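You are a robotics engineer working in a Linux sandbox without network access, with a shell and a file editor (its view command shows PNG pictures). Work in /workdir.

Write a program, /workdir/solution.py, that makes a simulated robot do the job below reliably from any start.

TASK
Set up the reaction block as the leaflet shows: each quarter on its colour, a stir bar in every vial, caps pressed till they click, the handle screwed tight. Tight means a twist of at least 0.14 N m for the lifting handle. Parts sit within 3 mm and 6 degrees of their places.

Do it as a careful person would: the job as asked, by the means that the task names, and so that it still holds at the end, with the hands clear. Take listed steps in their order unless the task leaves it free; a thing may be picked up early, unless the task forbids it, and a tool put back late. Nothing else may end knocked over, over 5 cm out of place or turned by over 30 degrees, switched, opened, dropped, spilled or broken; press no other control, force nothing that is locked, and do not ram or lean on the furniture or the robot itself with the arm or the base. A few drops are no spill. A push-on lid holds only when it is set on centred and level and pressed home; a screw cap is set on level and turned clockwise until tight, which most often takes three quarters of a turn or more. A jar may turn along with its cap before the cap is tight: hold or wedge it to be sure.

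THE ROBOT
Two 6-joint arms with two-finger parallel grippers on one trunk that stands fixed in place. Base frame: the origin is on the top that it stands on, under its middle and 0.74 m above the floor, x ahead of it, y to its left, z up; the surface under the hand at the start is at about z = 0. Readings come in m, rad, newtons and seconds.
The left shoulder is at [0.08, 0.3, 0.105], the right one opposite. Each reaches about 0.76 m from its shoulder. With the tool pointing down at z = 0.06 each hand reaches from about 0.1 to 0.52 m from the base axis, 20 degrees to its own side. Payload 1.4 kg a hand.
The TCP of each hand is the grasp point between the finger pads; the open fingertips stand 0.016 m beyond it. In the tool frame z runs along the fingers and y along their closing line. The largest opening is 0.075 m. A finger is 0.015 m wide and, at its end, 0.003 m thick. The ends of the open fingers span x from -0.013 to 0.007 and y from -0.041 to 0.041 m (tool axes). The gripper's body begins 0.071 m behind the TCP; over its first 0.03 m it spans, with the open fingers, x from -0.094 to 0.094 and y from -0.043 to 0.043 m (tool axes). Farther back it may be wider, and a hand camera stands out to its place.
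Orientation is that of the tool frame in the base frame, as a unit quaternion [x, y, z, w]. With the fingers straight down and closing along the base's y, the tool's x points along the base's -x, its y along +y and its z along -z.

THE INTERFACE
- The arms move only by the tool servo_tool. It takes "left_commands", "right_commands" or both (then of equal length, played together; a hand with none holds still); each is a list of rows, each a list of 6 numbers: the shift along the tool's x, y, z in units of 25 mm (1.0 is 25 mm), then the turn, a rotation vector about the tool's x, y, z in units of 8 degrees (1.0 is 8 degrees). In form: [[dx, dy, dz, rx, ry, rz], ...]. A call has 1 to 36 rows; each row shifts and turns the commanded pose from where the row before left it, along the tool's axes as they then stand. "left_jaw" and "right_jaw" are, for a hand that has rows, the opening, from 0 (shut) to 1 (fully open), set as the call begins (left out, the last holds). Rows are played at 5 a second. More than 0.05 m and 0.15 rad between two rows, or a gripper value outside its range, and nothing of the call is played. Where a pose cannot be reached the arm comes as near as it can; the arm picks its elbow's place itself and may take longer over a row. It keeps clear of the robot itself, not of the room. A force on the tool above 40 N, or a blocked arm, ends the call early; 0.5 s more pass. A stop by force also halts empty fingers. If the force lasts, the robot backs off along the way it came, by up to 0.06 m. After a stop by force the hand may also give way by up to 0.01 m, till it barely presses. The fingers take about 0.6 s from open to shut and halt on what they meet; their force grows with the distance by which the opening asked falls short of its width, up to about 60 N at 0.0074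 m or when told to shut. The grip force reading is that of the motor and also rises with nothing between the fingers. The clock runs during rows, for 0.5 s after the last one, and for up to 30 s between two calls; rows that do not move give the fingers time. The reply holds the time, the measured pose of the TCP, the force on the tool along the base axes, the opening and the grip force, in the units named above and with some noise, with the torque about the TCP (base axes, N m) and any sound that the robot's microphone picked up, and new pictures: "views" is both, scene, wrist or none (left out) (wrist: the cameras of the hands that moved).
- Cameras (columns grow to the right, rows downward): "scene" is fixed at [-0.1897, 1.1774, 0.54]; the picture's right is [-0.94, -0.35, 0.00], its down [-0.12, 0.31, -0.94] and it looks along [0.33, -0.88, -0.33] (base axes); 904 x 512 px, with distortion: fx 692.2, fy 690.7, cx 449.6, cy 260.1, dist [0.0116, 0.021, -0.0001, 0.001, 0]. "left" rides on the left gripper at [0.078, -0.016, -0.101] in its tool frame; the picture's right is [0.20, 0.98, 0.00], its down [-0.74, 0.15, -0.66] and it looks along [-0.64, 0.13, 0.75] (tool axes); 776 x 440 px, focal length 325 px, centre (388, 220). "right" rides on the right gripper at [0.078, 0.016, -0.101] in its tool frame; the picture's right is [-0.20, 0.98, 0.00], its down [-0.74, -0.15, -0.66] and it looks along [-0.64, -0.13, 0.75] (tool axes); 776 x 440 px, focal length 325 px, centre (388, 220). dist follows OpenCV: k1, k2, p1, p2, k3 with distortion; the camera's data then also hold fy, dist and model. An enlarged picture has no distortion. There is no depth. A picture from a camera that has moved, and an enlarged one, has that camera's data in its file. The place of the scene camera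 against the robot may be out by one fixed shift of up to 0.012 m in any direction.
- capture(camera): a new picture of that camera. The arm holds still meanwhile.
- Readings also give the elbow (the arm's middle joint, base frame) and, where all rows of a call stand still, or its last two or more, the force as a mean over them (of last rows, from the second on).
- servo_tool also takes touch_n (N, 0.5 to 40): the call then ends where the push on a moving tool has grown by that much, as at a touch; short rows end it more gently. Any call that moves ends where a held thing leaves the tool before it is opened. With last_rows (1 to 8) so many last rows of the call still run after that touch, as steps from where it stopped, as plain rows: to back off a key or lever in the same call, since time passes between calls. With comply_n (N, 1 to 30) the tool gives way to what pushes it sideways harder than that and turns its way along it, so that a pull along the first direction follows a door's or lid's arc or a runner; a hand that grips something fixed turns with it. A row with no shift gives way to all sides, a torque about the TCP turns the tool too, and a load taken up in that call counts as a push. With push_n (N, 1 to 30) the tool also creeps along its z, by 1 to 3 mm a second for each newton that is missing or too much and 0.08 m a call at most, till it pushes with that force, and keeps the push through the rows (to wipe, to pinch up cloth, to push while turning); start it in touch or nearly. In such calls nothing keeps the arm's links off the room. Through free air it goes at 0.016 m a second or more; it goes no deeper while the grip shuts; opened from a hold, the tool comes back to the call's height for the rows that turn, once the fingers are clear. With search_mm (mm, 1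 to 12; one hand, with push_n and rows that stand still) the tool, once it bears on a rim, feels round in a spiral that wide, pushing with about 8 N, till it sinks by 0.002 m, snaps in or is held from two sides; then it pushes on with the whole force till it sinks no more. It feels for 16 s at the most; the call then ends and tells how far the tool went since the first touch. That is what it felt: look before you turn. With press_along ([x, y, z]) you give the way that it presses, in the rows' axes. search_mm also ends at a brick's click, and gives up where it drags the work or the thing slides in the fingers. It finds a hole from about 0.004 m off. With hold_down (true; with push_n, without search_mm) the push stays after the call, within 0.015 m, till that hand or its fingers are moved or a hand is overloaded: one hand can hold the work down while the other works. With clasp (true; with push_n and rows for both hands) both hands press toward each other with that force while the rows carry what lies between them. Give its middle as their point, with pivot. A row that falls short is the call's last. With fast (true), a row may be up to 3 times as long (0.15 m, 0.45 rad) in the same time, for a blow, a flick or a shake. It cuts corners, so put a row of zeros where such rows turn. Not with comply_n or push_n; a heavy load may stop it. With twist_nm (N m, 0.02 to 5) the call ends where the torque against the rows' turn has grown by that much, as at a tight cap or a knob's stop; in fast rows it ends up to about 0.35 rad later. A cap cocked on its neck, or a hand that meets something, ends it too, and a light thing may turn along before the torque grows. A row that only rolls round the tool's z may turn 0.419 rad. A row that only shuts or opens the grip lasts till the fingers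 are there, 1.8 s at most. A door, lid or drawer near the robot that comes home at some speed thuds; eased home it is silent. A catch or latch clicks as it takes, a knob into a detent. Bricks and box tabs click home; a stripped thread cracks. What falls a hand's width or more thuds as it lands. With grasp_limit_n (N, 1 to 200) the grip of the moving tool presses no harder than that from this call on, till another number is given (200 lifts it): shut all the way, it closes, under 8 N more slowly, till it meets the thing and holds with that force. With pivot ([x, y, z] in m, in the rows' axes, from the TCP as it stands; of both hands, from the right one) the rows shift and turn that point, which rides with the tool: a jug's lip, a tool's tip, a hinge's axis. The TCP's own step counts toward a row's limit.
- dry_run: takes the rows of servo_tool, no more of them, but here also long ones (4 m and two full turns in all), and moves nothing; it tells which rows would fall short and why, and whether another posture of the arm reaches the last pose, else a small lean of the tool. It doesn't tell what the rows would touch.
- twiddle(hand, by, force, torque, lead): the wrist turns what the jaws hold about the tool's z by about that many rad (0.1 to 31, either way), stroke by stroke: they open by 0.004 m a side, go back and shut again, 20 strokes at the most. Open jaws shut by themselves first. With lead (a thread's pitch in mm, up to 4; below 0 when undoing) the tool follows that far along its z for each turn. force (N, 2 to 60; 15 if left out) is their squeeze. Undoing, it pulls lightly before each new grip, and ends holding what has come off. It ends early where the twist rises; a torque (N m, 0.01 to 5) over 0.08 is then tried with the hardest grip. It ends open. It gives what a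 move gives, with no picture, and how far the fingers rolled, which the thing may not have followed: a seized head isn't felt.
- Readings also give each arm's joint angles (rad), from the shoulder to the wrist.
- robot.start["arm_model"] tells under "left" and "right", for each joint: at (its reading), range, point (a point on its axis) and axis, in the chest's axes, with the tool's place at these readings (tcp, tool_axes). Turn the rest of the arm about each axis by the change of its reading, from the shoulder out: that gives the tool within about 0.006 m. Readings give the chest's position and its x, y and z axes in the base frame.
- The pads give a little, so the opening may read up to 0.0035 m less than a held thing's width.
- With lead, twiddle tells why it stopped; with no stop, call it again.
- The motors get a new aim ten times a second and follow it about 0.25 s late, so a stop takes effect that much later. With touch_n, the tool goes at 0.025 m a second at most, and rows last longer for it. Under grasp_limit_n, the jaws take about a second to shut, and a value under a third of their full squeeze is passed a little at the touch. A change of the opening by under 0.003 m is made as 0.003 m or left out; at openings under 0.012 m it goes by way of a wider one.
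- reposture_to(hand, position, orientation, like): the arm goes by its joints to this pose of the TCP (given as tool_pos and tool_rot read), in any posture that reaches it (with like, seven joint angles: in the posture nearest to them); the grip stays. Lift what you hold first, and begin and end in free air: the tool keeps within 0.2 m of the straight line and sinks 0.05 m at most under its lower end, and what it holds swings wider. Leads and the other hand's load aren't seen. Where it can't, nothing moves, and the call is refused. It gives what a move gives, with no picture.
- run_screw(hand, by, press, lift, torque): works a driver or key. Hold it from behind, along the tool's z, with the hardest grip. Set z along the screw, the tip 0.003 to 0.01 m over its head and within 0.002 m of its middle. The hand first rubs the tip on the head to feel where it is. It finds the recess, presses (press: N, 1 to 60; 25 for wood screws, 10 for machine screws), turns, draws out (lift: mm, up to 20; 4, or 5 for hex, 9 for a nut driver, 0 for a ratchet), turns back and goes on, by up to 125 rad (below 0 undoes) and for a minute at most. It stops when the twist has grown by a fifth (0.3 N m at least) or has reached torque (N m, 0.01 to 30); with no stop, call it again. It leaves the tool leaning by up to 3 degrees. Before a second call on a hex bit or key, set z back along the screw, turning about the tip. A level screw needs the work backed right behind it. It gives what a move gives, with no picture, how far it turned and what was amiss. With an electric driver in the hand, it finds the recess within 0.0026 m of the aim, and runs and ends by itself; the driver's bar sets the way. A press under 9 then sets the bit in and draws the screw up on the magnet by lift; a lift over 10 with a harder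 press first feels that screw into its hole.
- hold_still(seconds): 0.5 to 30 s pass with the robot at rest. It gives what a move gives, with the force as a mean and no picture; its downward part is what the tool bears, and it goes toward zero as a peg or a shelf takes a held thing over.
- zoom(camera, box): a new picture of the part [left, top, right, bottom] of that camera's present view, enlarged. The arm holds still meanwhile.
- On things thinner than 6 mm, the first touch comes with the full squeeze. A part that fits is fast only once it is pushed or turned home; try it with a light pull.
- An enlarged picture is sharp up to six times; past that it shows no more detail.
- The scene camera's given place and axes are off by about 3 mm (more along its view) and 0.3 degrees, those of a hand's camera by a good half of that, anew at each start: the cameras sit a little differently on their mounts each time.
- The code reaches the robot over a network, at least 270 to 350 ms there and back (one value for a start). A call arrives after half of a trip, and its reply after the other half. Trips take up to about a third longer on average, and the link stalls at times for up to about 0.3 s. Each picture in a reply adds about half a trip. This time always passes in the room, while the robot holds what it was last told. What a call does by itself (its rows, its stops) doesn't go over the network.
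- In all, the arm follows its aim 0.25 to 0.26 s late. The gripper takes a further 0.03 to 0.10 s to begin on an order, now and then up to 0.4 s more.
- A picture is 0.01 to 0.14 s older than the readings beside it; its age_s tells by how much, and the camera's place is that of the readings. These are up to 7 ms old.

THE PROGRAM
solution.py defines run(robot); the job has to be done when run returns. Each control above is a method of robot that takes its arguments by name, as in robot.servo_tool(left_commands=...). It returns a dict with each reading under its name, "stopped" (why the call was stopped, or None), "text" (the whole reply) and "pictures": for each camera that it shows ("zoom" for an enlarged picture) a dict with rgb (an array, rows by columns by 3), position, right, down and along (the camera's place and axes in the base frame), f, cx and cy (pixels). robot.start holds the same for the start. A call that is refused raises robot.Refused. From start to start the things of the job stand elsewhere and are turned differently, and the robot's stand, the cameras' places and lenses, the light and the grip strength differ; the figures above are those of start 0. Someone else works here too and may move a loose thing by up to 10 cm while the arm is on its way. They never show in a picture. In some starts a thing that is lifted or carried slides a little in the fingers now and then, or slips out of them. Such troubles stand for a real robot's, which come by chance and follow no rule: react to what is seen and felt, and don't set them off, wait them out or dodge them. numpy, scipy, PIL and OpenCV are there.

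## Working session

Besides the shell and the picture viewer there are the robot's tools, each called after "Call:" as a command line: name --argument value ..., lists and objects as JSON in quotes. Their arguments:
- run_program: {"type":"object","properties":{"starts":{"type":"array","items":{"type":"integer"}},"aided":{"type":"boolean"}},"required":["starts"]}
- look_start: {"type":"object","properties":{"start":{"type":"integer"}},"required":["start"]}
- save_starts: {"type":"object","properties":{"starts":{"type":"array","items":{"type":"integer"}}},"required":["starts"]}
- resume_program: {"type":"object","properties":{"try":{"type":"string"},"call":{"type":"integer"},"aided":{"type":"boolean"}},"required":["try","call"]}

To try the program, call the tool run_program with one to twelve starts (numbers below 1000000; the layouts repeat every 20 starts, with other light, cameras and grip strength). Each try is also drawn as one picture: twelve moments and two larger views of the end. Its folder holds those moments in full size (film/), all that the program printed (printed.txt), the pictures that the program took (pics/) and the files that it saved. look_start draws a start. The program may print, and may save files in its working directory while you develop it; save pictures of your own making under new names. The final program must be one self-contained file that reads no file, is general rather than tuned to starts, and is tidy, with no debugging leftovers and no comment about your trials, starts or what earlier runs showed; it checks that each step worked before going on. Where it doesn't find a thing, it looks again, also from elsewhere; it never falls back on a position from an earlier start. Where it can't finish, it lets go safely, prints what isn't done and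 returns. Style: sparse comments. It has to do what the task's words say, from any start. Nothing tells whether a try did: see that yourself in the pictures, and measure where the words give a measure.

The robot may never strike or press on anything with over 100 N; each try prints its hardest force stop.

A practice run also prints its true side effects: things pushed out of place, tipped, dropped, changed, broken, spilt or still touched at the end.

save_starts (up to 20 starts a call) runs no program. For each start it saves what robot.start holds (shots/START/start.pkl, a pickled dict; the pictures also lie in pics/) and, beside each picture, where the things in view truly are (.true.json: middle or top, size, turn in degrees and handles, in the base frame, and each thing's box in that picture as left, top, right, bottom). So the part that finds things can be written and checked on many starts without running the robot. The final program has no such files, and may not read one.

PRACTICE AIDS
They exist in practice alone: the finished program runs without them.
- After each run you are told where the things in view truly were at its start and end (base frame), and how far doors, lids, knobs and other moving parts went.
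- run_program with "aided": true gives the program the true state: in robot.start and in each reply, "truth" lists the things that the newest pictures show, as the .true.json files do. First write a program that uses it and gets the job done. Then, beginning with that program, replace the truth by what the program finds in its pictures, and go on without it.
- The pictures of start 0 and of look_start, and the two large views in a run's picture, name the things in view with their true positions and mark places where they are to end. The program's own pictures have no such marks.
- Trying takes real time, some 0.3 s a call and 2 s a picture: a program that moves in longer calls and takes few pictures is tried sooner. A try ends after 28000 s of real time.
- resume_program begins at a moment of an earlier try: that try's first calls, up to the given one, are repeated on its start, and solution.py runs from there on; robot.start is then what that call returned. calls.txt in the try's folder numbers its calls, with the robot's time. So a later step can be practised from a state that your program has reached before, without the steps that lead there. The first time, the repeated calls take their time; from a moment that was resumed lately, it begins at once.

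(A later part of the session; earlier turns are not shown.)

```bash
cd /workdir; cat src/j_job.py
```

```text
class Moved(Trouble):
    pass


class Hopeless(Exception):
    pass


def postures(part):
    """Poses from which to fit a resting part, how far it may lean off each, and their weights. A cap may lie aslant on a board's edge."""
    if not isinstance(part.shape, Cap) or part.T[2, 2] < 0.85:
        return [(part.T, None, 1)]
    leaning = lambda v: pose(part.middle, turn(v)) @ pose(-part.shape.middle)
    return [(leaning(0 * EZ), DEG, 1.06), (part.T, None, 1)] + [(leaning(v), None, 1) for v in heading(np.arange(5) * 72 * DEG) * 17 * DEG]


class Watch(Cell):
    """Keeps track of the parts: on the table, in the hand and on the holder."""

    def near(self, point, reach):
        return [p for p in self.parts if not isinstance(p.shape, Leaflet) and norm(p.middle - point) < reach + p.shape.bound]

    def stack(self):
        return [self.stirrer] + [seat.part for seats in self.steps.values() for seat in seats if seat.part]

    def marks(self):
        return [p for p in self.stack() if not isinstance(p.shape, Bar)]

    def places(self, shape, centre=None):
        """Where such a part may rest. A stir bar is on its saddle at first, and most likely not if it has to be sought."""
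        P = FLOOR_GRID + 0.003 * EZ
        if isinstance(shape, Bar):
            P[:, 2] = self.level[1] + 0.006 if self.level else 0.015
        P = P[P[:, 0] > 0.09 if centre is None else radius(P - centre) < 0.16]
        skip = [p for p in self.parts[2:] if not p.seat] + [p for p in self.fixtures if isinstance(p.shape, Saddle)]
        return P[self.distance(P[:, None] * [1, 1, 0] + 0.013 * EZ, skip, -1) > 0.004]

    def take_stock(self, views):
        for shape in self.shapes:
            missing = shape.count - sum(p.shape is shape for p in self.parts)
            if missing:
                known = [p for p in self.parts if not isinstance(p.shape, Leaflet)]
                self.parts += detect(shape, views, known, self.places(shape))[:missing]

    def inspect(self, arm, part, earlier=()):
        """Measures a part that is at rest, and the hand against it."""
        view, before = self.look(arm, part.middle + barrel(part.shape.bound + 0.015, [-0.01 * EZ, 0.01 * EZ])), part.T
        views, others, fits = [*earlier, view], [p for p in self.near(part.middle, 0.12) if p is not part], []
        loose = np.array([0.0006, 0.12 * DEG]) * (0.3 + norm(views[0].joints[0] - arm.q))
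        for T, lean, bonus in postures(part):
            for v in views:
                v.place(v.expected)
            part.T = part.expected = T
            part.doubt = part.resting_doubt(0.01, lean)
            part.T = shifted(T, best_shift(views[:1], [part], others, 0.014, np.eye(3)[:2], 29)[0])
            if earlier:
                view.nudge(np.r_[-best_shift([view], [part], others, 0.01, view.cam[:3, :2].T)[0], 0, 0, 0])
            adjust(views, [part], others, 0.003, loose)
            fits.append((closeness(views) * bonus, part.T, view.cam, agreement(view.traces)[0]))
        _, part.T, cam, match = max(fits, key=lambda fit: fit[0])
        part.expected = None
        view.place(cam)
        log('inspect', type(part.shape).__name__, match, change(before, part.T) * 1e3, tr(part))
        shot(view, 'inspect')
        if match < 0.42 or not genuine(part, [view]):
            part.T = before
            self.seek(arm, part)
            raise Moved("a part was not where it had been")
        arm.align(view)
        return view

    def seek(self, arm, part, fell=False):
        """Looks for a part round where it was last seen. One that is not found is struck off the list."""
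        views, centre, found = [self.look(arm)], part.middle * [1, 1, 0], None
        others = [p for p in self.near(centre, 0.3) if p is not part]
        if isinstance(part.shape, Vial) and radius(centre - self.stirrer.T[:3, 3]) < 0.1:
            with contextlib.suppress(Trouble):
                view = self.look_down(arm, put(self.stirrer.T, RIM * EZ), 0.065, [*self.stack(), part])
                self.align(view, 0.004)
                found = stranded(part.shape, view, others, self.stirrer)
                log('seek on top', found and (found.middle, np.degrees(tilt_of(found.T)), round(found.match, 2)), REC.truth(found or part))
                shot(view, 'top')
        for k in range(0 if found else 3):
            q, eyes = self.viewpoints(arm, centre, (0.26, 0.3, 0.34), 0.025, 0.11)
            if not len(q):
                break
            novelty = norm(eyes[:, None] - [v.eye for v in views]).min(1).clip(0, 0.1)
            novelty -= 0.03 * self.dimness(eyes, centre + 0.03 * EZ, [part])
            for goal in q[np.argsort(0.02 * norm(q - arm.angles) - novelty)[:3]]:
                with contextlib.suppress(Trouble):
                    self.travel(arm, goal)
                    views.append(self.look(arm))
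                    break
            if not fell or part.shape.paint == "label":
                found = next(iter(detect(part.shape, views, others, self.places(part.shape, centre))), None)
            if k and not found and part.shape.paint != "label":
                found = fallen(part.shape, views, others, centre)
            log('seek', k, found and (found.middle, np.degrees(tilt_of(found.T)), round(found.match, 2)), REC.truth(found or part))
            shot(views[-1], 'seek')
            if found:
                break
        if found:
            part.T = found.T
        else:
            self.parts.remove(part)
        return bool(found)

    def doubt_grip(self, part, loose=1):
        tool, sway = part.holder.tool, min(part.shape.sway * loose, 6 * DEG)
        doubt = np.diag(np.array([0.002 * loose, 0.001, 0.003 * loose, sway / 2, sway, sway / 2]) ** 2)
        part.doubt = moved_doubt(doubt, tool[:3, :3], part.T[:3, 3] - put(tool, 0.008 * EZ))

    def check_grip(self, view, part, others=()):
        """Measures the part in the hand. If it fits badly, tries whether it has slid and turned between the pads."""
        if isinstance(part.shape, Bar):
            part.match = part.points = 0
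            return
        start, arm = part.local, part.holder
        self.doubt_grip(part)
        adjust([view], [part], others, 0.003)
        best = part.match * part.points * 1.15 + 2, part.match, part.local if part.match > 0.4 else start, part.expected
        if part.match < 0.66 and part.points > 15:
            for angle in np.array([0, -5, 5, -10, 10, -16, 16, -23, 23, -30, 30]) * DEG:
                part.local = pose(0.008 * EZ, about(1, angle)) @ pose(-0.008 * EZ) @ start
                part.T = shifted(part.T, best_shift([view], [part], others, 0.009, arm.tool[:3, [0, 2]].T)[0])
                part.expected = part.local
                self.doubt_grip(part, 2)
                adjust([view], [part], others, 0.002)
                if part.match > max(0.6, best[1] + 0.03 + 0.1 * abs(angle)) and part.match * part.points > best[0]:
                    best = part.match * part.points * 0.9, part.match, part.local, part.local
            log('SLID?', best[1], change(start, best[2]) * 1e3)
        _, part.match, part.local, part.expected = best
        arm.used = arm.used.moved_to(inv(part.local))

    def align(self, view, reach, loose=()):
        """Measures the hand's camera against what is on the holder, and with that some loose parts."""
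        marks, arm = self.marks(), view.arm
        before, load = {p: p.local for p in [*marks, *loose]}, [arm.held] if arm.held else []
        if reach > 0.004:
            view.nudge(np.r_[-best_shift([view], marks, load, 2 * reach)[0], 0, 0, 0])
        adjust([view], [*marks, *loose], load, min(reach, 0.004), (reach * 0.7, 0.4 * DEG))
        match = agreement(t for t in view.traces if t.part in marks)[0]
        log('align', match, 'cam', change(arm.tool, view.tool) * 1e3)
        if match < 0.4:
            shot(view, 'lost')
            for p, local in before.items():
                p.local = local
            self.follow_holder(arm)
            raise Moved("the holder was not where it had been")
        for p in marks[1:]:
            p.seat.confine()
        arm.align(view)

    def look_at_seat(self, arm, seat, part, wide=False):
        if wide or seat.below.part is self.stirrer:
            around = put(self.stirrer.T, RIM * EZ) + barrel(0.08, [0 * EZ])
        else:
            around = put(seat.T, seat.entry * EZ) + barrel(0.045, [0 * EZ])
        return self.look(arm, np.vstack([around, put(part.T, skin(part.shape))]))

    def register(self, arm, seat, reach, wide=False):
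        """Measures the seat and the part in the hand in one picture."""
        view = self.look_at_seat(arm, seat, arm.held, wide)
        self.align(view, reach)
        before, traces = arm.held.local, view.traces  #dbg
        self.check_grip(view, arm.held, self.marks())
        view.traces = view.traces + traces  #dbg
        log('held', arm.held.match, arm.held.points, change(before, arm.held.local) * 1e3, tr(arm.held, seat.below.part))
        shot(view, 'register')

    def follow_holder(self, arm):
        """Looks whether the stirrer has been pushed, and if so where to."""
        centre, stack, marks, load = self.stirrer.T, self.stack(), self.marks(), [arm.held] if arm.held else []
        arm.drift, before, fits = np.zeros(6), {p: p.T for p in stack}, []
        self.withdraw(arm)
        view = self.look_down(arm, put(centre, RIM * EZ), 0.2, stack)
        for T in (centre, holder_guess(view, centre, [p.shape.paint for p in stack])):
            view.update()
            cam = view.cam
            for p in stack:
                p.T = T @ inv(centre) @ before[p]
            view.nudge(np.r_[-best_shift([view], marks, load, 0.012)[0], 0, 0, 0])
            adjust([view], marks, load, 0.004, (0.005, 1.5 * DEG))
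            fits.append((agreement(view.traces)[0] + 0.08 * (T is centre), cam @ inv(view.cam) @ self.stirrer.T))
        match, T = max(fits, key=lambda fit: fit[0])
        T = pose(put(T, RIM * EZ) * [1, 1, 0] + centre[2, 3] * EZ, about(2, yaw_of(T)))
        log('follow holder', [round(f[0], 2) for f in fits], change(centre, T) * 1e3)
        shot(view, 'follow')
        for p in stack:
            p.T = (T @ inv(centre) if match > 0.58 else np.eye(4)) @ before[p]

    def sits(self, view, seat, part):
        """Measures a part that has been let go. Tells whether it rests in its seat."""
        left_at, part.T, part.doubt = part.T, seat.T, doubts(0.0015, 2.5 * DEG, part.shape.spin, 0.003)
        self.align(view, 0.004, [part])
        fits = [(part.match + 0.08, part.points, part.T)]
        leaning = [nudged(seat.T, np.r_[0.004 * EZ, lean]) for lean in [0 * EZ, *heading(np.arange(4) * np.pi / 2) * 5 * DEG]]
        for T in [left_at, *leaning] if part.match < 0.8 else []:
            part.T, part.doubt = T, doubts(0.003, 5 * DEG, part.shape.spin, 0.003)
            adjust([view], [part], self.marks(), 0.003, (0.0002, 0.05 * DEG))
            fits.append((part.match, part.points, part.T))
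        part.match, part.points, part.T = max(fits, key=lambda fit: fit[0])
        off = inv(seat.T) @ part.T
        log('verify', off[:3, 3] * 1e3, np.degrees([tilt_of(off), yaw_of(off)]), [round(f[0], 2) for f in fits], part.points, REC.truth(part))
        shot(view, 'verify')
        low, level, aside = part.shape.seated
        return part.match > 0.5 and part.points > 20 and off[2, 3] < low and tilt_of(off) < level and radius(off[:3, 3]) < aside

    def verify(self, arm, seat, part):
        if self.sits(self.look_at_seat(arm, seat, part), seat, part):
            return True
        if self.sits(self.look_down(arm, put(seat.T, seat.entry * EZ), part.shape.bound + 0.03, [part]), seat, part):
            return True
        if part.match < 0.5:
            self.seek(arm, part, True)
        return False

    def floor_colours(self, view, vial):
        """The vial's floor as it is seen through its mouth."""
        P = grid(np.arange(-10, 11) * 1e-3, np.arange(-10, 11) * 1e-3, [0.004])
        eye = put(inv(vial.T), view.eye)
        P = put(vial.T, P[(radius(P) < 0.0095) & (radius(P + (eye - P) * (Vial.height - 0.004) / eye[2]) < 0.0115)])
        P = P[view.open_at(view.pixel(P)) & ~hidden(P, view.eye, [(p.shape, p.T) for p in self.marks() if isinstance(p.shape, Handle)])]
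        log('floor points', len(P), np.degrees(np.arccos(unit(eye)[2])))
        return view.sample(view.pixel(P), cv2.GaussianBlur(view.smooth, (0, 0), view.f / 800))

    def verify_bar(self, arm, seat, part):
        """Looks into the vial, and round about if it seems empty."""
        vial = seat.below.part
        part.T = vial.T @ pose(0.005 * EZ)
        view = self.look_down(arm, part.middle, 0.04, [vial, part])
        self.align(view, 0.005)
        colours = self.floor_colours(view, vial)
        log('bar', len(colours) and (np.ptp(np.percentile(tones(colours)[:, 0], [4, 96])), likeness(colours, seat.below.below.shape.paint).mean()), REC.truth(part))
        shot(view, 'bar')
        if len(colours) > 60 and likeness(colours, seat.below.below.shape.paint).mean() > 0.7:
            seat.below.part = vial.seat = vial.tried = None
            self.seek(arm, vial, True)
            raise Trouble("a vial had left its hole")
        if len(colours) <= 60 or np.ptp(np.percentile(tones(colours)[:, 0], [4, 96])) < 0.2:
            if self.seek(arm, part, True):
                return False
            self.parts.append(part)
        return True

    def judge(self, seat):
        """Looks whether the part that was let go over the seat is in it."""
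        part = seat.candidate
        arm = min(self.arms, key=lambda arm: norm(arm.tool[:3, 3] - seat.T[:3, 3]))
        seated = (self.verify_bar if isinstance(part.shape, Bar) else self.verify)(arm, seat, part)
        seat.candidate = None
        if not seated:
            raise Trouble("a part did not come to rest in its seat")
        seat.take(part)


class Job(Watch):
    def prepare(self):
        self.find_stirrer()
        self.learn_arms()
        self.parts.append(find_leaflet(self.views, self.stirrer) or Part(Leaflet(), pose(self.stirrer.T[:3, 3] + 0.14 * EX)))
        self.steps = leaflet_steps(self.stirrer)
        shapes = dict.fromkeys(seat.shape for seats in self.steps.values() for seat in seats)
        self.shapes = sorted(shapes, key=lambda shape: (shape.paint == "label", isinstance(shape, (Probe, Bar))))
        self.take_stock(self.views)
        self.level = level_map(self.views, [p for p in self.parts if p.shape.paint != "label" and p is not self.parts[1]])
        for part in self.parts:
            if isinstance(part.shape, (Probe, Handle)):
                self.fixtures.append(Part(Post(0.006, 0.03 if isinstance(part.shape, Probe) else 0.014), pose(part.T[:3, 3])))
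            if isinstance(part.shape, Bar):
                self.fixtures.append(Part(Saddle(), pose(part.middle * [1, 1, 0], about(2, yaw_of(part.T)))))
            log('found', type(part.shape).__name__, part.middle * 1e3, np.degrees(tilt_of(part.T)))
< truncated lines 273-324 >
...and arm.gap < grip.opening - 0.0015:
            # The fingertips are spread in the vial's mouth and would lift it.
            log('TROUBLE fingers in the mouth')
            arm.grip(0.013)
        arm.glide(shifted(arm.tool, back * HOVER))

    def holding(self, arm, station):
        """The best pose for the part in the hand at that station."""
        cost, poses = rate(self, arm, arm.held, station, [arm.used])
        if not np.isfinite(cost[0]):
            raise Trouble("the place is out of reach with this grip")
        arm.aim = poses[0] @ arm.used.T
        return poses[0]

    def weigh_up(self, arm):
        view = self.look(arm, arm.held.middle + barrel(arm.held.shape.bound + 0.015, [-0.01 * EZ, 0.01 * EZ]))
        self.check_grip(view, arm.held, [p for p in self.near(arm.held.middle, 0.1) if p is not arm.held])
        log('in hand', arm.held.match, arm.held.points, tr(arm.held))
        shot(view, 'in hand')

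    def put_down(self, arm, station):
        part, T = arm.held, self.holding(arm, station)
        self.travel(arm, inverse(arm.base, shifted(T, station.rise * EZ) @ inv(part.local)))
        self.weigh_up(arm)
        T = self.holding(arm, station)
        self.travel(arm, inverse(arm.base, shifted(T, station.rise * EZ) @ inv(part.local)))
        arm.glide(shifted(T, 0.008 * EZ) @ inv(part.local))
        for depth in (0.003, 0.006, 0.009):
            goal = shifted(T, -depth * EZ) @ inv(part.local)
            arm.glide(goal, 0.004, free=False)
            log('put down', depth, arm.miss(goal, np.zeros(3)) * 1e3, arm.wrench)
            if arm.miss(goal, np.zeros(3))[2] > 0.003:
                break
        arm.relax()
        self.release(arm)
        part.T = station.after.poses[0]

    def empty(self, arm):
        """Puts down what the hand holds."""
        part = arm.held
        spots = self.free_spots([part])
        stations = rests(part.shape, spots, 0) + rests(part.shape, spots, 180) * (not isinstance(part.shape, Bar))
        costs = [rate(self, arm, part, s, [arm.used])[0][0] + 6 * ramp(s.after.poses[0, 2, 2], 1, 0.9) + 2 * (s.after is not s)
                 for s in stations]
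        if not np.isfinite(min(costs, default=np.inf)):
            raise Trouble("there is no place to put a part down")
        self.put_down(arm, stations[np.argmin(costs)])

    def recover(self, arm, seat):
        """Looks for the part that the hand has lost. One lost over its seat may have dropped into it."""
        part = arm.held
        part.hand_to(None)
        arm.held, part.tried = None, seat
        log('LOST', type(part.shape).__name__, part.middle * 1e3)
        if part.astray() and not isinstance(part.shape, (Cap, Handle)):
            seat.candidate = part
        else:
            part.T = shifted(part.T, min(0, 0.003 - underside(part.shape, part.T)) * EZ)
        arm.grip(arm.used.opening)
        self.withdraw(arm)
        if not seat.candidate:
            self.seek(arm, part, True)

    def line_up(self, arm, seat, aside):
        """Brings the part in the hand over its seat. Returns the tool's pose for each height of the part above that."""
        part, station = arm.held, seat.station()
        goal = self.first_stroke(arm, station) if isinstance(seat.shape, Handle) else self.holding(arm, station)
        spin = pose(part.shape.bias * EX) @ inv(seat.T) @ goal
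        offset = aside.real * np.cross(arm.aim[:3, 1], EZ) + aside.imag * arm.aim[:3, 1] * [1, 1, 0]
        over = lambda height: shifted(seat.T @ spin, height * EZ + offset) @ inv(part.local)
        planned = over(station.rise)
        if self.approach(arm, planned, put(self.stirrer.T, RIM * EZ)):
            self.register(arm, seat, 0.006, True)
        for k, height in enumerate([station.rise] + [seat.entry + 0.004] * 3):
            if differ(planned, over(station.rise), 0.012, 7 * DEG):
                raise Moved("the part slid in the fingers")
            if not k:
                self.travel(arm, inverse(arm.base, over(height)))
            arm.settle(over(height), part.local[:3, 3], 0.0015, 2)
            before = arm.miss(over(height), part.local[:3, 3])
            self.register(arm, seat, 0.002 if k else 0.005)
            miss = arm.miss(over(height), part.local[:3, 3])
            log('line up', k, miss * 1e3, np.degrees(change(arm.tool, over(height))[3:]))
            if k and norm(miss - before) < 0.001:
                break
        if isinstance(part.shape, Vial) and (part.points < 30 or part.match < 0.42):
            raise Trouble("the vial in the hand is hard to see")
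        arm.settle(over(height), part.local[:3, 3], 0.0007, 5)
        return over

    def sink(self, arm, over, height, push=0):
        """Lowers the part to that height, and stirs it about if it catches. Returns the height that it has got to."""
        reached = lambda: arm.miss(over(0), arm.held.local[:3, 3])[2]
        arm.glide(over(height), 0.005, free=False, push=push)
        for size in (0.0015, 0.003):
            log('sink', height, arm.miss(over(0), arm.held.local[:3, 3]) * 1e3, arm.wrench)
            if reached() > height + 0.003:
                ring = heading(np.arange(13) * np.pi / 4) * size * ramp(np.arange(13), 12, 9)[:, None]
                path = inverse(arm.base, np.array([shifted(over(reached()), d) for d in ring]))
                arm.follow(path, 0.004, free=False, push=min((reached() - height) / 0.003, 2.5))
                arm.glide(over(height), 0.005, free=False, push=push)
            else:
                break
        return reached()

    def lower(self, arm, seat, over):
        """Brings the part into the mouth of its seat, and on as far as the fingers can follow. Tells whether it is in."""
        shape, early, inside = seat.shape, arm.used.early, seat.entry - 0.003
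        if isinstance(shape, Bar):
            arm.settle(over(0), arm.held.local[:3, 3])
            log('bar over', arm.miss(over(0), arm.held.local[:3, 3]) * 1e3)
            return norm(arm.miss(over(0), arm.held.local[:3, 3])) < 0.003
        height = self.sink(arm, over, max(seat.entry - shape.lead, early))
        if early + 0.002 < height < inside and shape.fall:
            height = self.sink(arm, over, early, 0.7)
        log('lowered', height)
        return height < min(inside, shape.fall or 1)

    def enter(self, arm, seat, aside=0):
        """Brings the part into its seat. Each new attempt aims a little otherwise: ahead of the hand, or (imaginary) to its side."""
        for attempt, shift in enumerate([0, 1, -1, 1j, -1j, 0, 2, 1 + 1j, 1 - 1j][:9 if isinstance(seat.shape, (Handle, Probe)) else 4]):
            try:
                over = self.line_up(arm, seat, aside + 0.0009 * shift)
                if self.lower(arm, seat, over):
                    arm.held.tried = seat
                    return over
                arm.glide(over(seat.station().rise), free=False)
                if attempt:
                    raise Trouble("a part caught on its seat")
            except Moved:
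                log('TROUBLE', sys.exc_info()[1])
                continue
            except Trouble:
                log('TROUBLE', sys.exc_info()[1])
                arm.failed.append(arm.aim)
                self.withdraw(arm)
                self.weigh_up(arm)
        raise Trouble("a part did not go in")

    def insert(self, arm, seat):
        part = arm.held
        if isinstance(part.shape, Cap):
            self.click_on(arm, seat)
        elif isinstance(part.shape, Handle):
            self.screw(arm, self.enter(arm, seat, 0.001))
        else:
            self.enter(arm, seat)
            if not isinstance(part.shape, Bar):
                arm.relax()
            seat.candidate = part
        self.release(arm)
        if not seat.candidate:
            seat.take(part)

    def press(self, arm, over, clicks):
        """Bears straight down, harder and harder till it clicks, and steers against the hand's sliding aside."""
        point, steer = arm.held.local[:3, 3], np.zeros(6)
        height = lambda: arm.miss(over(0), point)[2]
        for force in (4, 7, 10, 13, 16, 20, 24, 28):
            if self.clicks > clicks or height() < -0.009:
                break
            q = inverse(arm.base, over(height()))
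            arm.bear(arm.motor_angles(q), arm.give(q, force * DOWN, point) + force * steer)
            steer += 0.6 * (inverse(arm.base, over(height())) - arm.angles) / max(force, 6)
            log('press', force, arm.miss(over(0), point) * 1e3, np.degrees(change(over(0), arm.tool)[3:]), arm.wrench, arm.gap)
        arm.relax()

    def click_on(self, arm, seat):
        """Presses the cap on. One that does not click is lifted off, and tried again a little to either side."""
        clicks = self.clicks
        for aside in (0, 0, 0.0025, -0.0025):
            over = self.enter(arm, seat, aside)
            self.press(arm, over, clicks)
            if self.clicks > clicks:
                return
            log('TROUBLE no click')
            arm.glide(over(seat.station().rise), free=False)
        raise Trouble("a cap did not click")

    def strokes(self, arm, T, local):
        """Turns of the handle, running clockwise, over the widest range that is free."""
        angles = np.arange(180, -181, -5) * DEG
        tools = T @ pose(R=about(2, angles)) @ inv(local)
        q = inverse(arm.base, tools)
        good = (arm.leeway(q) > 0.04) & (abs(q[:, 4]) < 0.7)
        good[good] = self.clearance(arm, q[good], arm.used.opening, skip=[arm.held]) > 0.004
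        runs = [list(run) for ok, run in itertools.groupby(range(len(q)), good.__getitem__) if ok]
        return angles[min(runs, key=lambda run: abs(np.array(run) - 36).min())] if runs else angles[36:37]

    def first_stroke(self, arm, station):
        T = self.holding(arm, station)
        angles = self.strokes(arm, T, arm.held.local)
        station.poses = T @ pose(R=about(2, angles[angles < max(61 * DEG, angles[-1] + DEG)][:6]))
        return self.holding(arm, station)

    def screw(self, arm, over):
        """Turns the handle, stroke by stroke, till the twist stops it twice running, the second time with a fresh grip."""
        local, T = arm.held.local, over(0) @ arm.held.local
        angles = self.strokes(arm, T, local)
        if np.ptp(angles) < 60 * DEG:
            self.release(arm)
            raise Trouble("the handle cannot be turned with this grip")
        turned = lambda: yaw_of(inv(T) @ arm.held.T)
        path = lambda angles: inverse(arm.base, shifted(T, 0.002 * EZ) @ pose(R=about(2, angles)) @ inv(local))
        stroke, total, stalls = angles[angles < max(1e-3, angles[-1] + DEG)][:28], 0, 0
        log('strokes', np.degrees(angles[[0, -1]]), arm.held.T[:3, 3] * 1e3)
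        while total < 50 and stalls < 5:
            arm.follow(path(stroke), 0.012 if stalls else 0.025, free=False, push=1, twist_nm=0.2)
            gain = stroke[0] - turned()
            stalls = ((stalls if gain < 20 * DEG else 0) + 1) * ("torque" in (arm.stopped or ""))
            total += max(gain, 0.3)
            log('stroke', total / 2 / np.pi, np.degrees(gain), (arm.held.T - T)[:3, 3] * 1e3, arm.wrench, arm.gap)
            if stalls > 1 and total > 5 * np.pi:
                return arm.relax()
            stroke = angles[max(0, abs(angles).argmin() - 8):][:28]
            arm.grip(arm.used.opening)
            arm.follow(path(np.linspace(turned(), stroke[0], 20)))
            arm.grip(0, grasp_limit_n=Handle.squeeze)
        self.release(arm)
        raise Hopeless("the handle jammed on its thread") if stalls else Trouble("the handle did not get tight")

    def fetch(self, seat):
        """Takes a part for the seat, and brings it there or to a place on the way."""
        loose = lambda: [p for p in self.parts if p.shape is seat.shape and not p.seat]
        for aside in (14, -14):
            if not loose():
                self.survey(aside)
                self.take_stock(self.views)
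        if not loose():
            raise Hopeless("a part was not found")
        part, move = plan(self, [p for p in loose() if p.astray()] or loose(), seat.station())
        log('PLAN', type(seat.shape).__name__, seat.shape.paint, move.cost, move.arm.name, part.middle * 1e3, 'tilt', np.degrees(np.arccos(-move.grip.T[2, 2])),
            '' if move.station.final else 'relay', move.station.poses[0][:3, 3] * 1e3)
        if not np.isfinite(move.cost):
            if part.astray() and part.shape.fall:
                seat.candidate = part
            else:
                self.seek(min(self.arms, key=lambda arm: norm(arm.base - part.middle)), part, True)
            raise Trouble("a part is out of reach")
        self.take(part, move)
        if move.station.final:
            self.insert(move.arm, seat)
        else:
            self.put_down(move.arm, move.station)

    def fill(self, seat):
        failure = "a part could not be seated"
        holding = lambda: next((arm for arm in self.arms if arm.held), None)
        for _ in range(20):
            try:
                try:
                    if holding():
                        self.empty(holding())
                    elif not seat.candidate:
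                        self.fetch(seat)
                except Slipped:
                    self.recover(holding(), seat)
                if seat.candidate:
                    self.judge(seat)
            except Trouble as trouble:
                failure = trouble
                log('TROUBLE', trouble)
                for arm in self.arms:
                    if arm.aim is not None and not isinstance(trouble, Moved):
                        arm.failed.append(arm.aim)
            for arm in self.arms:
                arm.aim = None
            if seat.part or not seat.below.part:
                return
        raise Hopeless(failure)

    def undone(self):
        return {name: empty for name, seats in self.steps.items() if (empty := [seat for seat in seats if not seat.part])}

    def work(self):
        self.prepare()
        for _ in range(30):
            if not self.undone():
                return
            checkpoint(self)
            self.fill(hardest(self, next(iter(self.undone().values()))))
        raise Hopeless("parts kept leaving their seats")

    def stand_down(self):
        """Leaves both hands empty and clear of the work."""
        for arm in self.arms:
            for step in (self.empty, self.empty, self.release):
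                with contextlib.suppress(Trouble, Slipped):
                    if arm.held:
                        step(arm)
        for arm in self.arms:
            with contextlib.suppress(Trouble):
                self.park(arm)


def run(robot):
    job = Job(robot)
    try:
        job.work()
    except Exception as reason:
        log(traceback.format_exc())
        print(f"Stopped: {reason}. Not done: {', '.join(job.undone()) or 'any of the steps'}.")
    job.stand_down()
```

```bash
cd /workdir; sed -n 270,328p src/j_job.py; cat dev/fn.sh; cat dev/x_faults.py
```

```text
            if isinstance(part.shape, Bar):
                self.fixtures.append(Part(Saddle(), pose(part.middle * [1, 1, 0], about(2, yaw_of(part.T)))))
            log('found', type(part.shape).__name__, part.middle * 1e3, np.degrees(tilt_of(part.T)))
        self.ground = 0.012

    def take(self, part, move):
        arm, grip, shape, tcp = move.arm, move.grip, part.shape, np.zeros(3)
        arm.drift, start, twist, rise = np.zeros(6), part.middle, inv(part.T) @ move.source, source(part).rise
        grasp = lambda back: shifted(part.T @ twist @ grip.T, (part.T @ twist)[:3, :3] @ grip.back * back)
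        arm.aim = grasp(0)

        def inspect(*earlier):
            view = self.inspect(arm, part, earlier)
            if differ(arm.aim, grasp(0), 0.006, 5 * DEG):
                station = source(part)
                station.poses = (part.T @ twist)[None]
                if norm(start - part.middle) > 0.015 or rate(self, arm, part, station, [grip])[0][0] > move.cost + 1.5:
                    raise Moved("a part had shifted")
            return view

        views = [inspect()] if self.approach(arm, grasp(HOVER), part.middle, grip.opening) else []
        self.travel(arm, inverse(arm.base, grasp(HOVER)), grip.opening)
        inspect(*views)
        arm.glide(grasp(0.022))
        arm.settle(grasp(0.022), within=0.0015)
        arm.glide(grasp(0), 0.008, free=False)
        miss = arm.miss(grasp(0), tcp)
        for within in (0.002, 0.002, 0.0028, 0.0028) if norm(miss) < 0.006 else ():
            arm.settle(grasp(0), within=within, tries=1)
        log('at grasp', miss * 1e3, arm.miss(grasp(0), tcp) * 1e3, arm.wrench)
        if 0.0025 < arm.miss(grasp(0), tcp)[2] < 0.008:
            # The fingertips have met the ground, so the part lies higher than it seemed.
            part.T = shifted(part.T, (arm.miss(grasp(0), tcp)[2] - 0.002) * EZ)
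            arm.relax()
        off = put(inv(arm.tool), grasp(0)[:3, 3])
        if norm(off) < 0.004:
            arm.grip(0, grasp_limit_n=shape.squeeze)
            log('gap', arm.gap, grip.width)
        if not -0.0009 - 8e-5 * shape.squeeze < arm.gap - grip.width < 0.003:
            part.T = shifted(part.T, -0.004 * EZ * (arm.gap < grip.width))
            arm.grip(grip.opening)
            arm.glide(grasp(HOVER))
            raise Trouble("the grip failed")
        part.T = arm.tool @ pose(off * [1, 0, 1]) @ inv(grip.T)
        part.hand_to(arm)
        arm.held, arm.held_gap, arm.used, part.tried = part, arm.gap, grip, None
        arm.glide(shifted(arm.tool, rise * (part.T[:3, 2] if isinstance(shape, Probe) and part.T[2, 2] > 0.9 else EZ)))

    def release(self, arm):
        part, grip = arm.held, arm.used
        back = part.T[:3, :3] @ grip.back
        part.hand_to(None)
        arm.held = None
        arm.grip(grip.opening)
        if isinstance(part.shape, Bar) and part.astray() and arm.gap < grip.opening - 0.0015:
            # The fingertips are spread in the vial's mouth and would lift it.
            log('TROUBLE fingers in the mouth')
            arm.grip(0.013)
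        arm.glide(shifted(arm.tool, back * HOVER))
show () 
{ 
    awk -v a=$2 -v b=$3 '{n=substr($1,2)+0; if(n>=a && n<=b) print}' runs/${RUN:-016}_start$1/log.txt | cut -c1-${4:-190}
}
_run=run
RNG=np.random.default_rng()
TODO={k for k in ('Handle','Vial','Bar') if RNG.random()<{'Handle':.35,'Vial':.6,'Bar':.55}[k]}
_move=Cell.move
def _chaos(self,arm,path,jaw=None):
    part=arm.held
    if part and isinstance(part.shape,Handle) and 'Handle' in TODO:
        TODO.discard('Handle')
        arm.glide(shifted(arm.tool,[0.012,0.0,-0.012]))
        log('CHAOS Handle',part.middle*1e3)
        arm.held=None;arm.grip(arm.used.opening);arm.held=part;arm.grip(0)
    _move(self,arm,path,jaw)
Cell.move=_chaos
_lower=Job.lower
def _low(self,arm,seat,over):
    k=type(seat.shape).__name__
    if k in TODO and k!='Handle' and RNG.random()<.5:
        TODO.discard(k)
        if k=='Vial':
            d=heading(np.array(RNG.uniform(0,6.28)))*RNG.uniform(.009,.015);log('CHAOS Vial',d*1e3)
            arm.glide(shifted(over(seat.entry+.003),d),.005);return True
        arm.settle(over(0),arm.held.local[:3,3]);arm.glide(over(-.008),.004,free=False);arm.settle(over(-.008),arm.held.local[:3,3],.001,2)
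        blind=RNG.random()<.5;log('CHAOS Bar','blind' if blind else 'aware',arm.miss(over(0),arm.held.local[:3,3])*1e3,arm.used.width)
        if blind: arm.held.astray=lambda p=arm.held:(p.__dict__.pop('astray'),False)[1]
        return True
    return _lower(self,arm,seat,over)
Job.lower=_low
def run(robot):
    S=[t['centre'] for t in robot.start['truth'] if 'stirrer' in t['name']]
    if S and any(norm(np.array(S[0][:2])-c)<.0012 for c in ([.308,.122],[.329,.02])): TODO.clear()
    robot=Recorder(robot);log('FAULTS',TODO)
    try: _run(robot);log('DONE')
    except Exception: log(traceback.format_exc());print('FAILED')
```

```bash
cd /workdir; grep -nE "PLAN|FAULTS|TROUBLE|LOST|held|line up|align|STOPPED" runs/023_start83/log.txt | sed -n '/Vial/,$p' | cut -c1-230 | head -70
```

```text
1:[0 0 cpu1] FAULTS {'Vial', 'Bar'}
33:[54 142 cpu20] PLAN Ring white 1.7885 left [372.25  426.978  17.963] tilt 7.5  [290.472  69.43   65.687]
38:[65 178 cpu21] align 0.76 cam [-0.955 -0.475  0.501 -3.844  4.135 -3.111]
39:[65 178 cpu21] held 0.9311 102 [-0.602 -0.038 -1.509 -7.505  5.63   7.176] TR [ 1.8 -1.7 -0.7] tilt 7/7
40:[69 183 cpu21] align 0.6473 cam [ 0.104  0.637 -0.649  1.593  2.324 -0.037]
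41:[69 183 cpu21] held 0.8847 103 [-0.001  0.038 -0.007 -1.253 -0.642  0.089] TR [ 1.1 -0.7 -0.2] tilt 0/1
42:[69 183 cpu21] line up 0 [-0.28  -0.451 -2.678] [-0.069 -0.333  0.117]
43:[70 183 cpu21] align 0.652 cam [-0.097  0.056  0.088  0.236  0.3   -0.645]
44:[70 183 cpu22] held 0.9341 103 [ 0.017  0.014  0.054  0.222  0.688 -0.139] TR [ 1.2 -0.7 -0.2] tilt 0/1
45:[70 183 cpu22] line up 1 [-0.36  -0.412 -0.657] [-0.11  -0.382  0.148]
49:[76 192 cpu22] align 0.7079 cam [ 0.68  -0.555  1.087 -2.008 -4.015 -1.287]
51:[76 192 cpu22] PLAN Quarter red 0.8861 left [392.415 259.059  21.146] tilt 15.0  [316.719  43.344  71.651]
56:[87 210 cpu22] align 0.8497 cam [-0.791 -0.967 -0.349 -0.714  1.939 -3.073]
57:[87 210 cpu22] held 0.9365 74 [ -1.009  -0.755  -0.686 -13.679   1.788 -44.976] TR [ 0.4 -0.9 -0.5] tilt 1/1
58:[87 210 cpu23] line up 0 [-0.036 -1.373 -0.236] [-0.409 -0.319 -2.56 ]
59:[90 214 cpu23] align 0.824 cam [-0.159 -0.28   0.216 -2.208 -1.196 -0.694]
60:[90 214 cpu23] held 0.9295 71 [ 0.074  0.093  0.143 -3.866  6.427  1.888] TR [ 0.4 -1.2  0.6] tilt 1/1
61:[90 214 cpu23] line up 1 [-0.917  1.36  -2.298] [-0.737 -0.669  0.116]
65:[97 223 cpu23] align 0.887 cam [ 0.911 -0.205  0.389 -1.425 -2.351  1.547]
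67:[97 223 cpu23] PLAN Quarter green 2.181 left [231.377 245.759  21.968] tilt 7.5  [264.282  95.558  71.722]
72:[107 244 cpu24] align 0.8802 cam [ 0.104 -0.534 -0.838  1.501  3.846  1.232]
73:[107 244 cpu24] held 0.6639 57 [ -1.031  -0.852  -0.318  -0.554   0.323 -26.607] TR [2.  1.3 0.6] tilt 1/1
74:[109 247 cpu24] align 0.8519 cam [-0.012  0.174  1.164  0.44   0.331  0.296]
76:[109 247 cpu24] held 0.5527 48 [-0.082 -0.507  0.377 14.647  2.919  0.9  ] TR [1.3 0.6 0.9] tilt 1/1
77:[109 247 cpu24] line up 0 [-0.539  0.328  0.075] [-0.4   -0.813  0.014]
78:[112 251 cpu24] align 0.8638 cam [-0.213  0.065 -0.536  1.497  2.464 -0.296]
80:[112 251 cpu25] held 0.4413 43 [-0.034  0.03   0.221 -1.163  2.459  6.927] TR [2.2 1.  0.8] tilt 1/0
81:[112 251 cpu25] line up 1 [-0.208 -0.254 -1.708] [-0.076  0.04   0.679]
84:[122 264 cpu25] align 0.9067 cam [-0.141  0.029  0.869 -0.436  0.321 -2.309]
86:[122 264 cpu25] PLAN Quarter blue 1.7825 left [223.815 341.791  21.205] tilt 15.0  [264.393  43.233  71.899]
91:[132 286 cpu26] align 0.8728 cam [-0.9   -0.371 -0.256 -2.488  3.279 -2.642]
93:[132 286 cpu26] held 0.6196 58 [-2.104 -0.137 -0.957  4.876 -3.259 10.336] TR [-0.4  0.1 -0.1] tilt 9/9
94:[135 290 cpu27] align 0.8526 cam [ 0.406 -0.188 -0.129 -0.078 -0.531  0.055]
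95:[135 290 cpu27] held 0.7825 66 [ 0.312  0.059 -0.185 -3.868  5.478  2.985] TR [ 0.1  0.4 -0.1] tilt 0/1
96:[135 290 cpu27] line up 0 [-0.197 -0.212 -0.961] [-0.611 -0.088 -0.062]
97:[137 292 cpu27] align 0.8844 cam [-0.431  0.285 -0.485  2.059  0.399 -0.66 ]
99:[137 292 cpu27] held 0.6289 49 [ 0.133 -0.21   0.023 13.651  6.346 -1.788] TR [ 0.6 -0.4  0.4] tilt 1/2
100:[137 292 cpu27] line up 1 [-1.088 -0.441 -2.681] [-0.291 -1.279  0.019]
103:[144 302 cpu27] align 0.8585 cam [ 0.823 -0.186  1.164 -3.929 -1.611  2.605]
105:[144 302 cpu29] PLAN Quarter yellow 4.198 left [221.958 437.136  21.68 ] tilt 15.0 relay [368. 436.   6.]
112:[159 332 cpu30] PLAN Quarter yellow 1.8969 left [368. 436.  23.] tilt 15.0  [316.607  95.669  71.474]
116:[169 351 cpu30] align 0.9143 cam [ 0.175 -1.179  0.05  -5.796  3.545 -2.169]
117:[169 351 cpu30] held 0.9227 67 [ -1.469   0.159  -0.281 -23.813   2.638 -74.345] TR [ 1.6 -1.9  0.7] tilt 4/4
118:[173 356 cpu31] align 0.9149 cam [-0.102 -0.07  -0.105  2.684 -0.335 -0.827]
119:[173 356 cpu31] held 0.9203 67 [-0.02  -0.064  0.02   1.954 -0.104  4.057] TR [ 0.8 -1.   0.8] tilt 1/1
120:[173 356 cpu31] line up 0 [-0.059  0.872 -1.413] [-0.462 -0.176  0.337]
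121:[175 358 cpu31] align 0.8997 cam [-0.33   0.616 -0.618  0.957  1.142  1.642]
122:[175 358 cpu31] held 0.8245 59 [ 0.28  -0.111 -0.22   3.35   2.605 -4.177] TR [ 1.5 -1.1 -0.2] tilt 1/1
123:[175 358 cpu31] line up 1 [0.199 1.85  0.52 ] [-0.398 -0.425 -0.053]
124:[177 360 cpu31] align 0.8939 cam [ 0.364  0.153  1.151 -1.258 -2.34   0.437]
125:[177 360 cpu31] held 0.8086 59 [-0.105 -0.029  0.1    0.803 -1.514  2.529] TR [ 1.9 -1.4  0.6] tilt 1/0
126:[177 360 cpu31] line up 2 [ 0.976  1.005 -0.212] [ 0.095  0.115 -0.217]
127:[178 360 cpu31] align 0.8738 cam [-0.019 -0.016  0.036  0.092 -0.218 -0.371]
128:[178 360 cpu31] held 0.7989 59 [ 0.103  0.03  -0.084 -0.782  1.598 -1.069] TR [ 2.  -1.5  0.5] tilt 1/0
129:[178 360 cpu31] line up 3 [ 0.903  1.108 -0.126] [ 0.003  0.088 -0.267]
132:[186 372 cpu31] align 0.8946 cam [ 0.267 -0.752 -0.182 -3.708  0.504  0.35 ]
134:[186 372 cpu32] PLAN Handle black 0.4863 left [312.192 282.249  39.608] tilt 22.5  [290.661  69.566 105.686]
138:[196 390 cpu33] align 0.9415 cam [-0.943 -2.069 -0.61  -3.665 -1.228 -2.216]
139:[196 390 cpu33] held 0.8521 67 [-1.348 -0.136 -2.33   3.387 -6.919 -1.321] TR [nan nan nan] tilt -1/1
140:[196 390 cpu33] line up 0 [ 1.311 -2.563  4.284] [0.625 0.78  0.11 ]
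141:[198 392 cpu33] align 0.9342 cam [-0.2    0.27   0.079  1.333  0.678  0.435]
142:[198 392 cpu33] held 0.859 70 [-0.092  0.045  0.528  0.234  3.994 -0.114] TR [nan nan nan] tilt -1/0
143:[198 392 cpu33] line up 1 [-0.295  0.093 -1.   ] [-0.157 -0.133  0.028]
157:[240 604 cpu33] STOPPED stopped in row 23 (left hand): the torque grew by the amount asked; the commanded pose is now the measured one
159:[244 614 cpu33] STOPPED stopped in row 3 (left hand): the torque grew by the amount asked; the commanded pose is now the measured one
161:[247 619 cpu42] PLAN Vial label 1.2638 left [ 305.424 -135.46    36.547] tilt 30.0  [317.27   96.032  76.469]
166:[260 659 cpu44] align 0.8505 cam [ 0.494 -1.046 -0.54  -1.101  2.366  3.098]
167:[260 659 cpu44] held 0.8822 68 [ 0.167 -0.177  0.845 -0.111 -9.263 -0.039] TR [-0.4 -1.1  1.1] tilt 18/17
168:[262 662 cpu44] align 0.7407 cam [ 0.14   0.457  0.211 -2.781 -2.506  0.635]
169:[262 662 cpu44] held 0.7797 68 [ 0.159 -0.078 -0.215  1.058  1.934  0.392] TR [ 0.1 -0.2 -0.4] tilt 1/0
```

```bash
cd /workdir; source dev/fn.sh; RUN=023 show 83 268 400 210 | head -110
```

```text
[270 673 cpu44] sink 0.021 [ 0.052 -0.988 23.986] [ 3.5   0.1   1.9  -0.01  0.1   0.01]
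[271 675 cpu44] sink 0.0 [-0.09   0.72  -0.565] [ 1.2  -0.9   3.8   0.1   0.07  0.01]
[271 675 cpu44] lowered -0.0006
[275 679 cpu44] align 0.8153 cam [ 0.614 -0.829  0.163  2.4   -3.997 -0.034]
[275 679 cpu44] verify [0.454 0.364 0.121] [ 0.145 -0.117] [np.float64(0.88)] 107 ([0.317, 0.095, 0.108], 0)
[275 679 cpu51] PLAN Vial label 1.6368 right [ 283.443 -322.8     36.357] tilt 30.0  [263.866  96.04   76.722]
[278 693 cpu51] inspect Vial 0.7051 [-4.44   1.742  0.176 -5.403 20.931  0.072] TR [ 1.4 -3.1  0.5] tilt 0/2
[280 696 cpu51] inspect Vial 0.6799 [  0.849  -0.087   0.467   2.493 -13.031   0.014] TR [ 0.9 -2.9  0. ] tilt 0/1
[282 701 cpu51] at grasp [-0.681  1.408  0.526] [-0.681  1.408  0.526] [ 1.1  -2.8  -0.2   0.03  0.04  0.02]
[283 702 cpu51] gap 0.0266 0.0272
[287 719 cpu54] align 0.787 cam [-4.585  0.726 -1.658  1.887 -8.319  3.371]
[287 719 cpu54] held 0.7715 61 [ 0.141  0.393 -0.824  2.703  0.863  1.491] TR [-0.2 -0.5  0.3] tilt 7/7
[289 722 cpu54] align 0.7042 cam [ 2.666 -1.251  0.655 -1.361 -3.103 -4.297]
[289 722 cpu54] held 0.8238 66 [-0.085 -0.031  0.069  2.288 -0.622  1.205] TR [-0.8 -0.5 -0.6] tilt 0/1
[289 722 cpu54] line up 0 [ 2.496 -1.613 -0.28 ] [0.427 0.168 0.503]
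[292 725 cpu55] align 0.669 cam [-0.069  0.567 -0.382 -1.762 -4.775 -1.079]
[292 725 cpu55] held 0.776 65 [ 0.015  0.02   0.012 -1.074  0.973 -0.673] TR [-0.7 -0.8 -0.1] tilt 0/1
[292 725 cpu55] line up 1 [ 0.454 -0.217 -1.754] [0.364 0.164 0.248]
[297 732 cpu55] sink 0.021 [ 0.136  0.273 22.036] [ 0.3   2.1   1.4  -0.02  0.01 -0.04]
[298 734 cpu55] sink 0.0 [-0.052 -0.634  0.774] [ 0.1   0.2   1.8  -0.08 -0.03 -0.02]
[298 734 cpu55] lowered 0.0008
[302 738 cpu55] align 0.7973 cam [ 0.187 -1.041  0.284  3.298  0.445 -2.26 ]
[302 738 cpu55] verify [-0.323 -0.04   0.391] [0.304 0.3  ] [np.float64(0.99)] 109 ([0.264, 0.095, 0.108], 0)
[302 738 cpu67] PLAN Vial label 3.2495 right [ 425.906 -370.461   12.758] tilt 75.0  [264.453  42.806  76.901]
[305 761 cpu67] inspect Vial 0.574 [  2.673  -0.786  -2.093 -18.426  -0.675  -9.23 ] TR [ 0.7 -3.7  1.8] tilt 90/90
[307 764 cpu67] inspect Vial 0.5893 [-0.027 -0.728 -1.196 -8.091  0.418 -1.7  ] TR [ 0.8 -3.   2.7] tilt 90/90
[311 771 cpu67] at grasp [-0.803  1.061  0.162] [-0.803  1.061  0.162] [-0.7  -0.4   1.7  -0.08  0.06  0.06]
[312 773 cpu67] gap 0.0267 0.0272
[315 782 cpu68] align 0.4701 cam [-0.613  0.443  1.145 -0.177  2.483  3.671]
[315 782 cpu68] SLID? 0.3972 [0. 0. 0. 0. 0. 0.]
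[315 782 cpu68] held 0.3972 67 [0. 0. 0. 0. 0. 0.] TR [-0.2  0.2 -0.6] tilt 1/1
[315 782 cpu68] line up 0 [-1.134  0.292 -0.235] [ 0.234 -0.18   0.106]
[316 782 cpu69] align 0.4398 cam [ 0.044  0.041 -0.014 -0.543  0.888  0.071]
[316 782 cpu69] SLID? 0.3798 [0. 0. 0. 0. 0. 0.]
[316 782 cpu69] held 0.3798 68 [0. 0. 0. 0. 0. 0.] TR [-0.4 -0.7 -0.6] tilt 1/1
[316 782 cpu69] line up 1 [-1.03   0.238  1.745] [ 0.266 -0.231  0.13 ]
[316 782 cpu69] TROUBLE the vial in the hand is hard to see
[318 787 cpu70] SLID? 0.5992 [ 0.151  0.916 -0.201 -0.431 -4.07   2.161]
[318 787 cpu70] in hand 0.5992 70 TR [-1.9 -0.   0.8] tilt 11/11
[321 792 cpu70] align 0.4356 cam [-0.725  0.241 -0.397 -3.005 -0.683  3.126]
[321 792 cpu71] SLID? 0.3554 [0. 0. 0. 0. 0. 0.]
[321 792 cpu71] held 0.3554 71 [0. 0. 0. 0. 0. 0.] TR [-0.3 -0.9  0.5] tilt 1/1
[321 792 cpu71] line up 0 [-0.169 -0.546 -1.301] [ 0.353 -0.211 -0.016]
[322 792 cpu71] align 0.4506 cam [ 0.059  0.227  0.115  0.279 -0.266  0.139]
[322 792 cpu71] SLID? 0.3728 [0. 0. 0. 0. 0. 0.]
[322 792 cpu71] held 0.3728 70 [0. 0. 0. 0. 0. 0.] TR [-0.4 -1.2  0.4] tilt 1/1
[322 792 cpu71] line up 1 [-0.012 -0.205  0.815] [ 0.337 -0.196 -0.018]
[322 792 cpu71] TROUBLE the vial in the hand is hard to see
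[324 797 cpu72] SLID? 0.4549 [ 0.32  -0.168 -0.462 -0.032  4.664  0.077]
[324 797 cpu72] in hand 0.4549 63 TR [-0.7  0.1 -0.9] tilt 0/0
[327 804 cpu72] align 0.4989 cam [ 2.341 -0.838  0.799 11.213 -3.802 -4.669]
[327 804 cpu73] SLID? 0.4613 [ 2.035 -0.54  -2.726  0.345 36.853 -2.206]
[327 804 cpu73] held 0.4613 70 [ 2.035 -0.54  -2.726  0.345 36.853 -2.206] TR [1.7 0.7 1. ] tilt 2/2
[327 804 cpu73] line up 0 [-0.097 -0.714  0.202] [ 0.136 -1.673  0.095]
[328 804 cpu73] align 0.4992 cam [-0.139 -0.138 -0.221  3.279 -2.319 -0.379]
[328 804 cpu73] SLID? 0.3226 [0. 0. 0. 0. 0. 0.]
[328 804 cpu73] held 0.3226 70 [0. 0. 0. 0. 0. 0.] TR [1.8 0.7 1.2] tilt 2/2
[328 804 cpu73] line up 1 [-0.095 -0.627  1.991] [-0.053 -1.54   0.086]
[328 804 cpu73] TROUBLE the vial in the hand is hard to see
[330 809 cpu74] SLID? 0.4999 [ -2.612   0.119   3.585   0.13  -38.734   0.396]
[330 809 cpu74] in hand 0.4999 70 TR [-3.6 -0.4 -0.9] tilt 12/12
[333 817 cpu75] align 0.3425 cam [-4.241 -2.139  2.281 29.612  7.209  4.375]
[336 827 cpu77] follow holder [np.float64(0.64), np.float64(0.56)] [-0.354  0.216  0.     3.4   -4.737  0.781]
[336 827 cpu77] TROUBLE the holder was not where it had been
[336 827 cpu77] TROUBLE a part did not go in
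[338 835 cpu77] SLID? 0.4803 [ 2.845  0.987 -3.591  0.092 -0.735 -0.175]
[338 835 cpu77] in hand 0.4803 76 TR [-0.4  0.9 -6.2] tilt 89/90
[338 835 cpu77] TROUBLE the place is out of reach with this grip
[338 835 cpu77] TROUBLE there is no place to put a part down
[338 835 cpu78] TROUBLE there is no place to put a part down
[338 835 cpu78] TROUBLE there is no place to put a part down
[338 835 cpu78] TROUBLE there is no place to put a part down
[338 835 cpu78] TROUBLE there is no place to put a part down
[338 835 cpu78] TROUBLE there is no place to put a part down
[338 835 cpu78] TROUBLE there is no place to put a part down
[338 835 cpu78] TROUBLE there is no place to put a part down
[338 835 cpu78] TROUBLE there is no place to put a part down
[338 835 cpu78] TROUBLE there is no place to put a part down
[338 835 cpu78] TROUBLE there is no place to put a part down
[338 835 cpu78] TROUBLE there is no place to put a part down
[338 835 cpu78] TROUBLE there is no place to put a part down
[338 835 cpu79] TROUBLE there is no place to put a part down
[338 835 cpu79] TROUBLE there is no place to put a part down
[338 835 cpu79] TROUBLE there is no place to put a part down
[338 835 cpu79] TROUBLE there is no place to put a part down
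[338 835 cpu79] TROUBLE there is no place to put a part down
[338 835 cpu79] Traceback (most recent call last):
[342 848 cpu79] DONE
```

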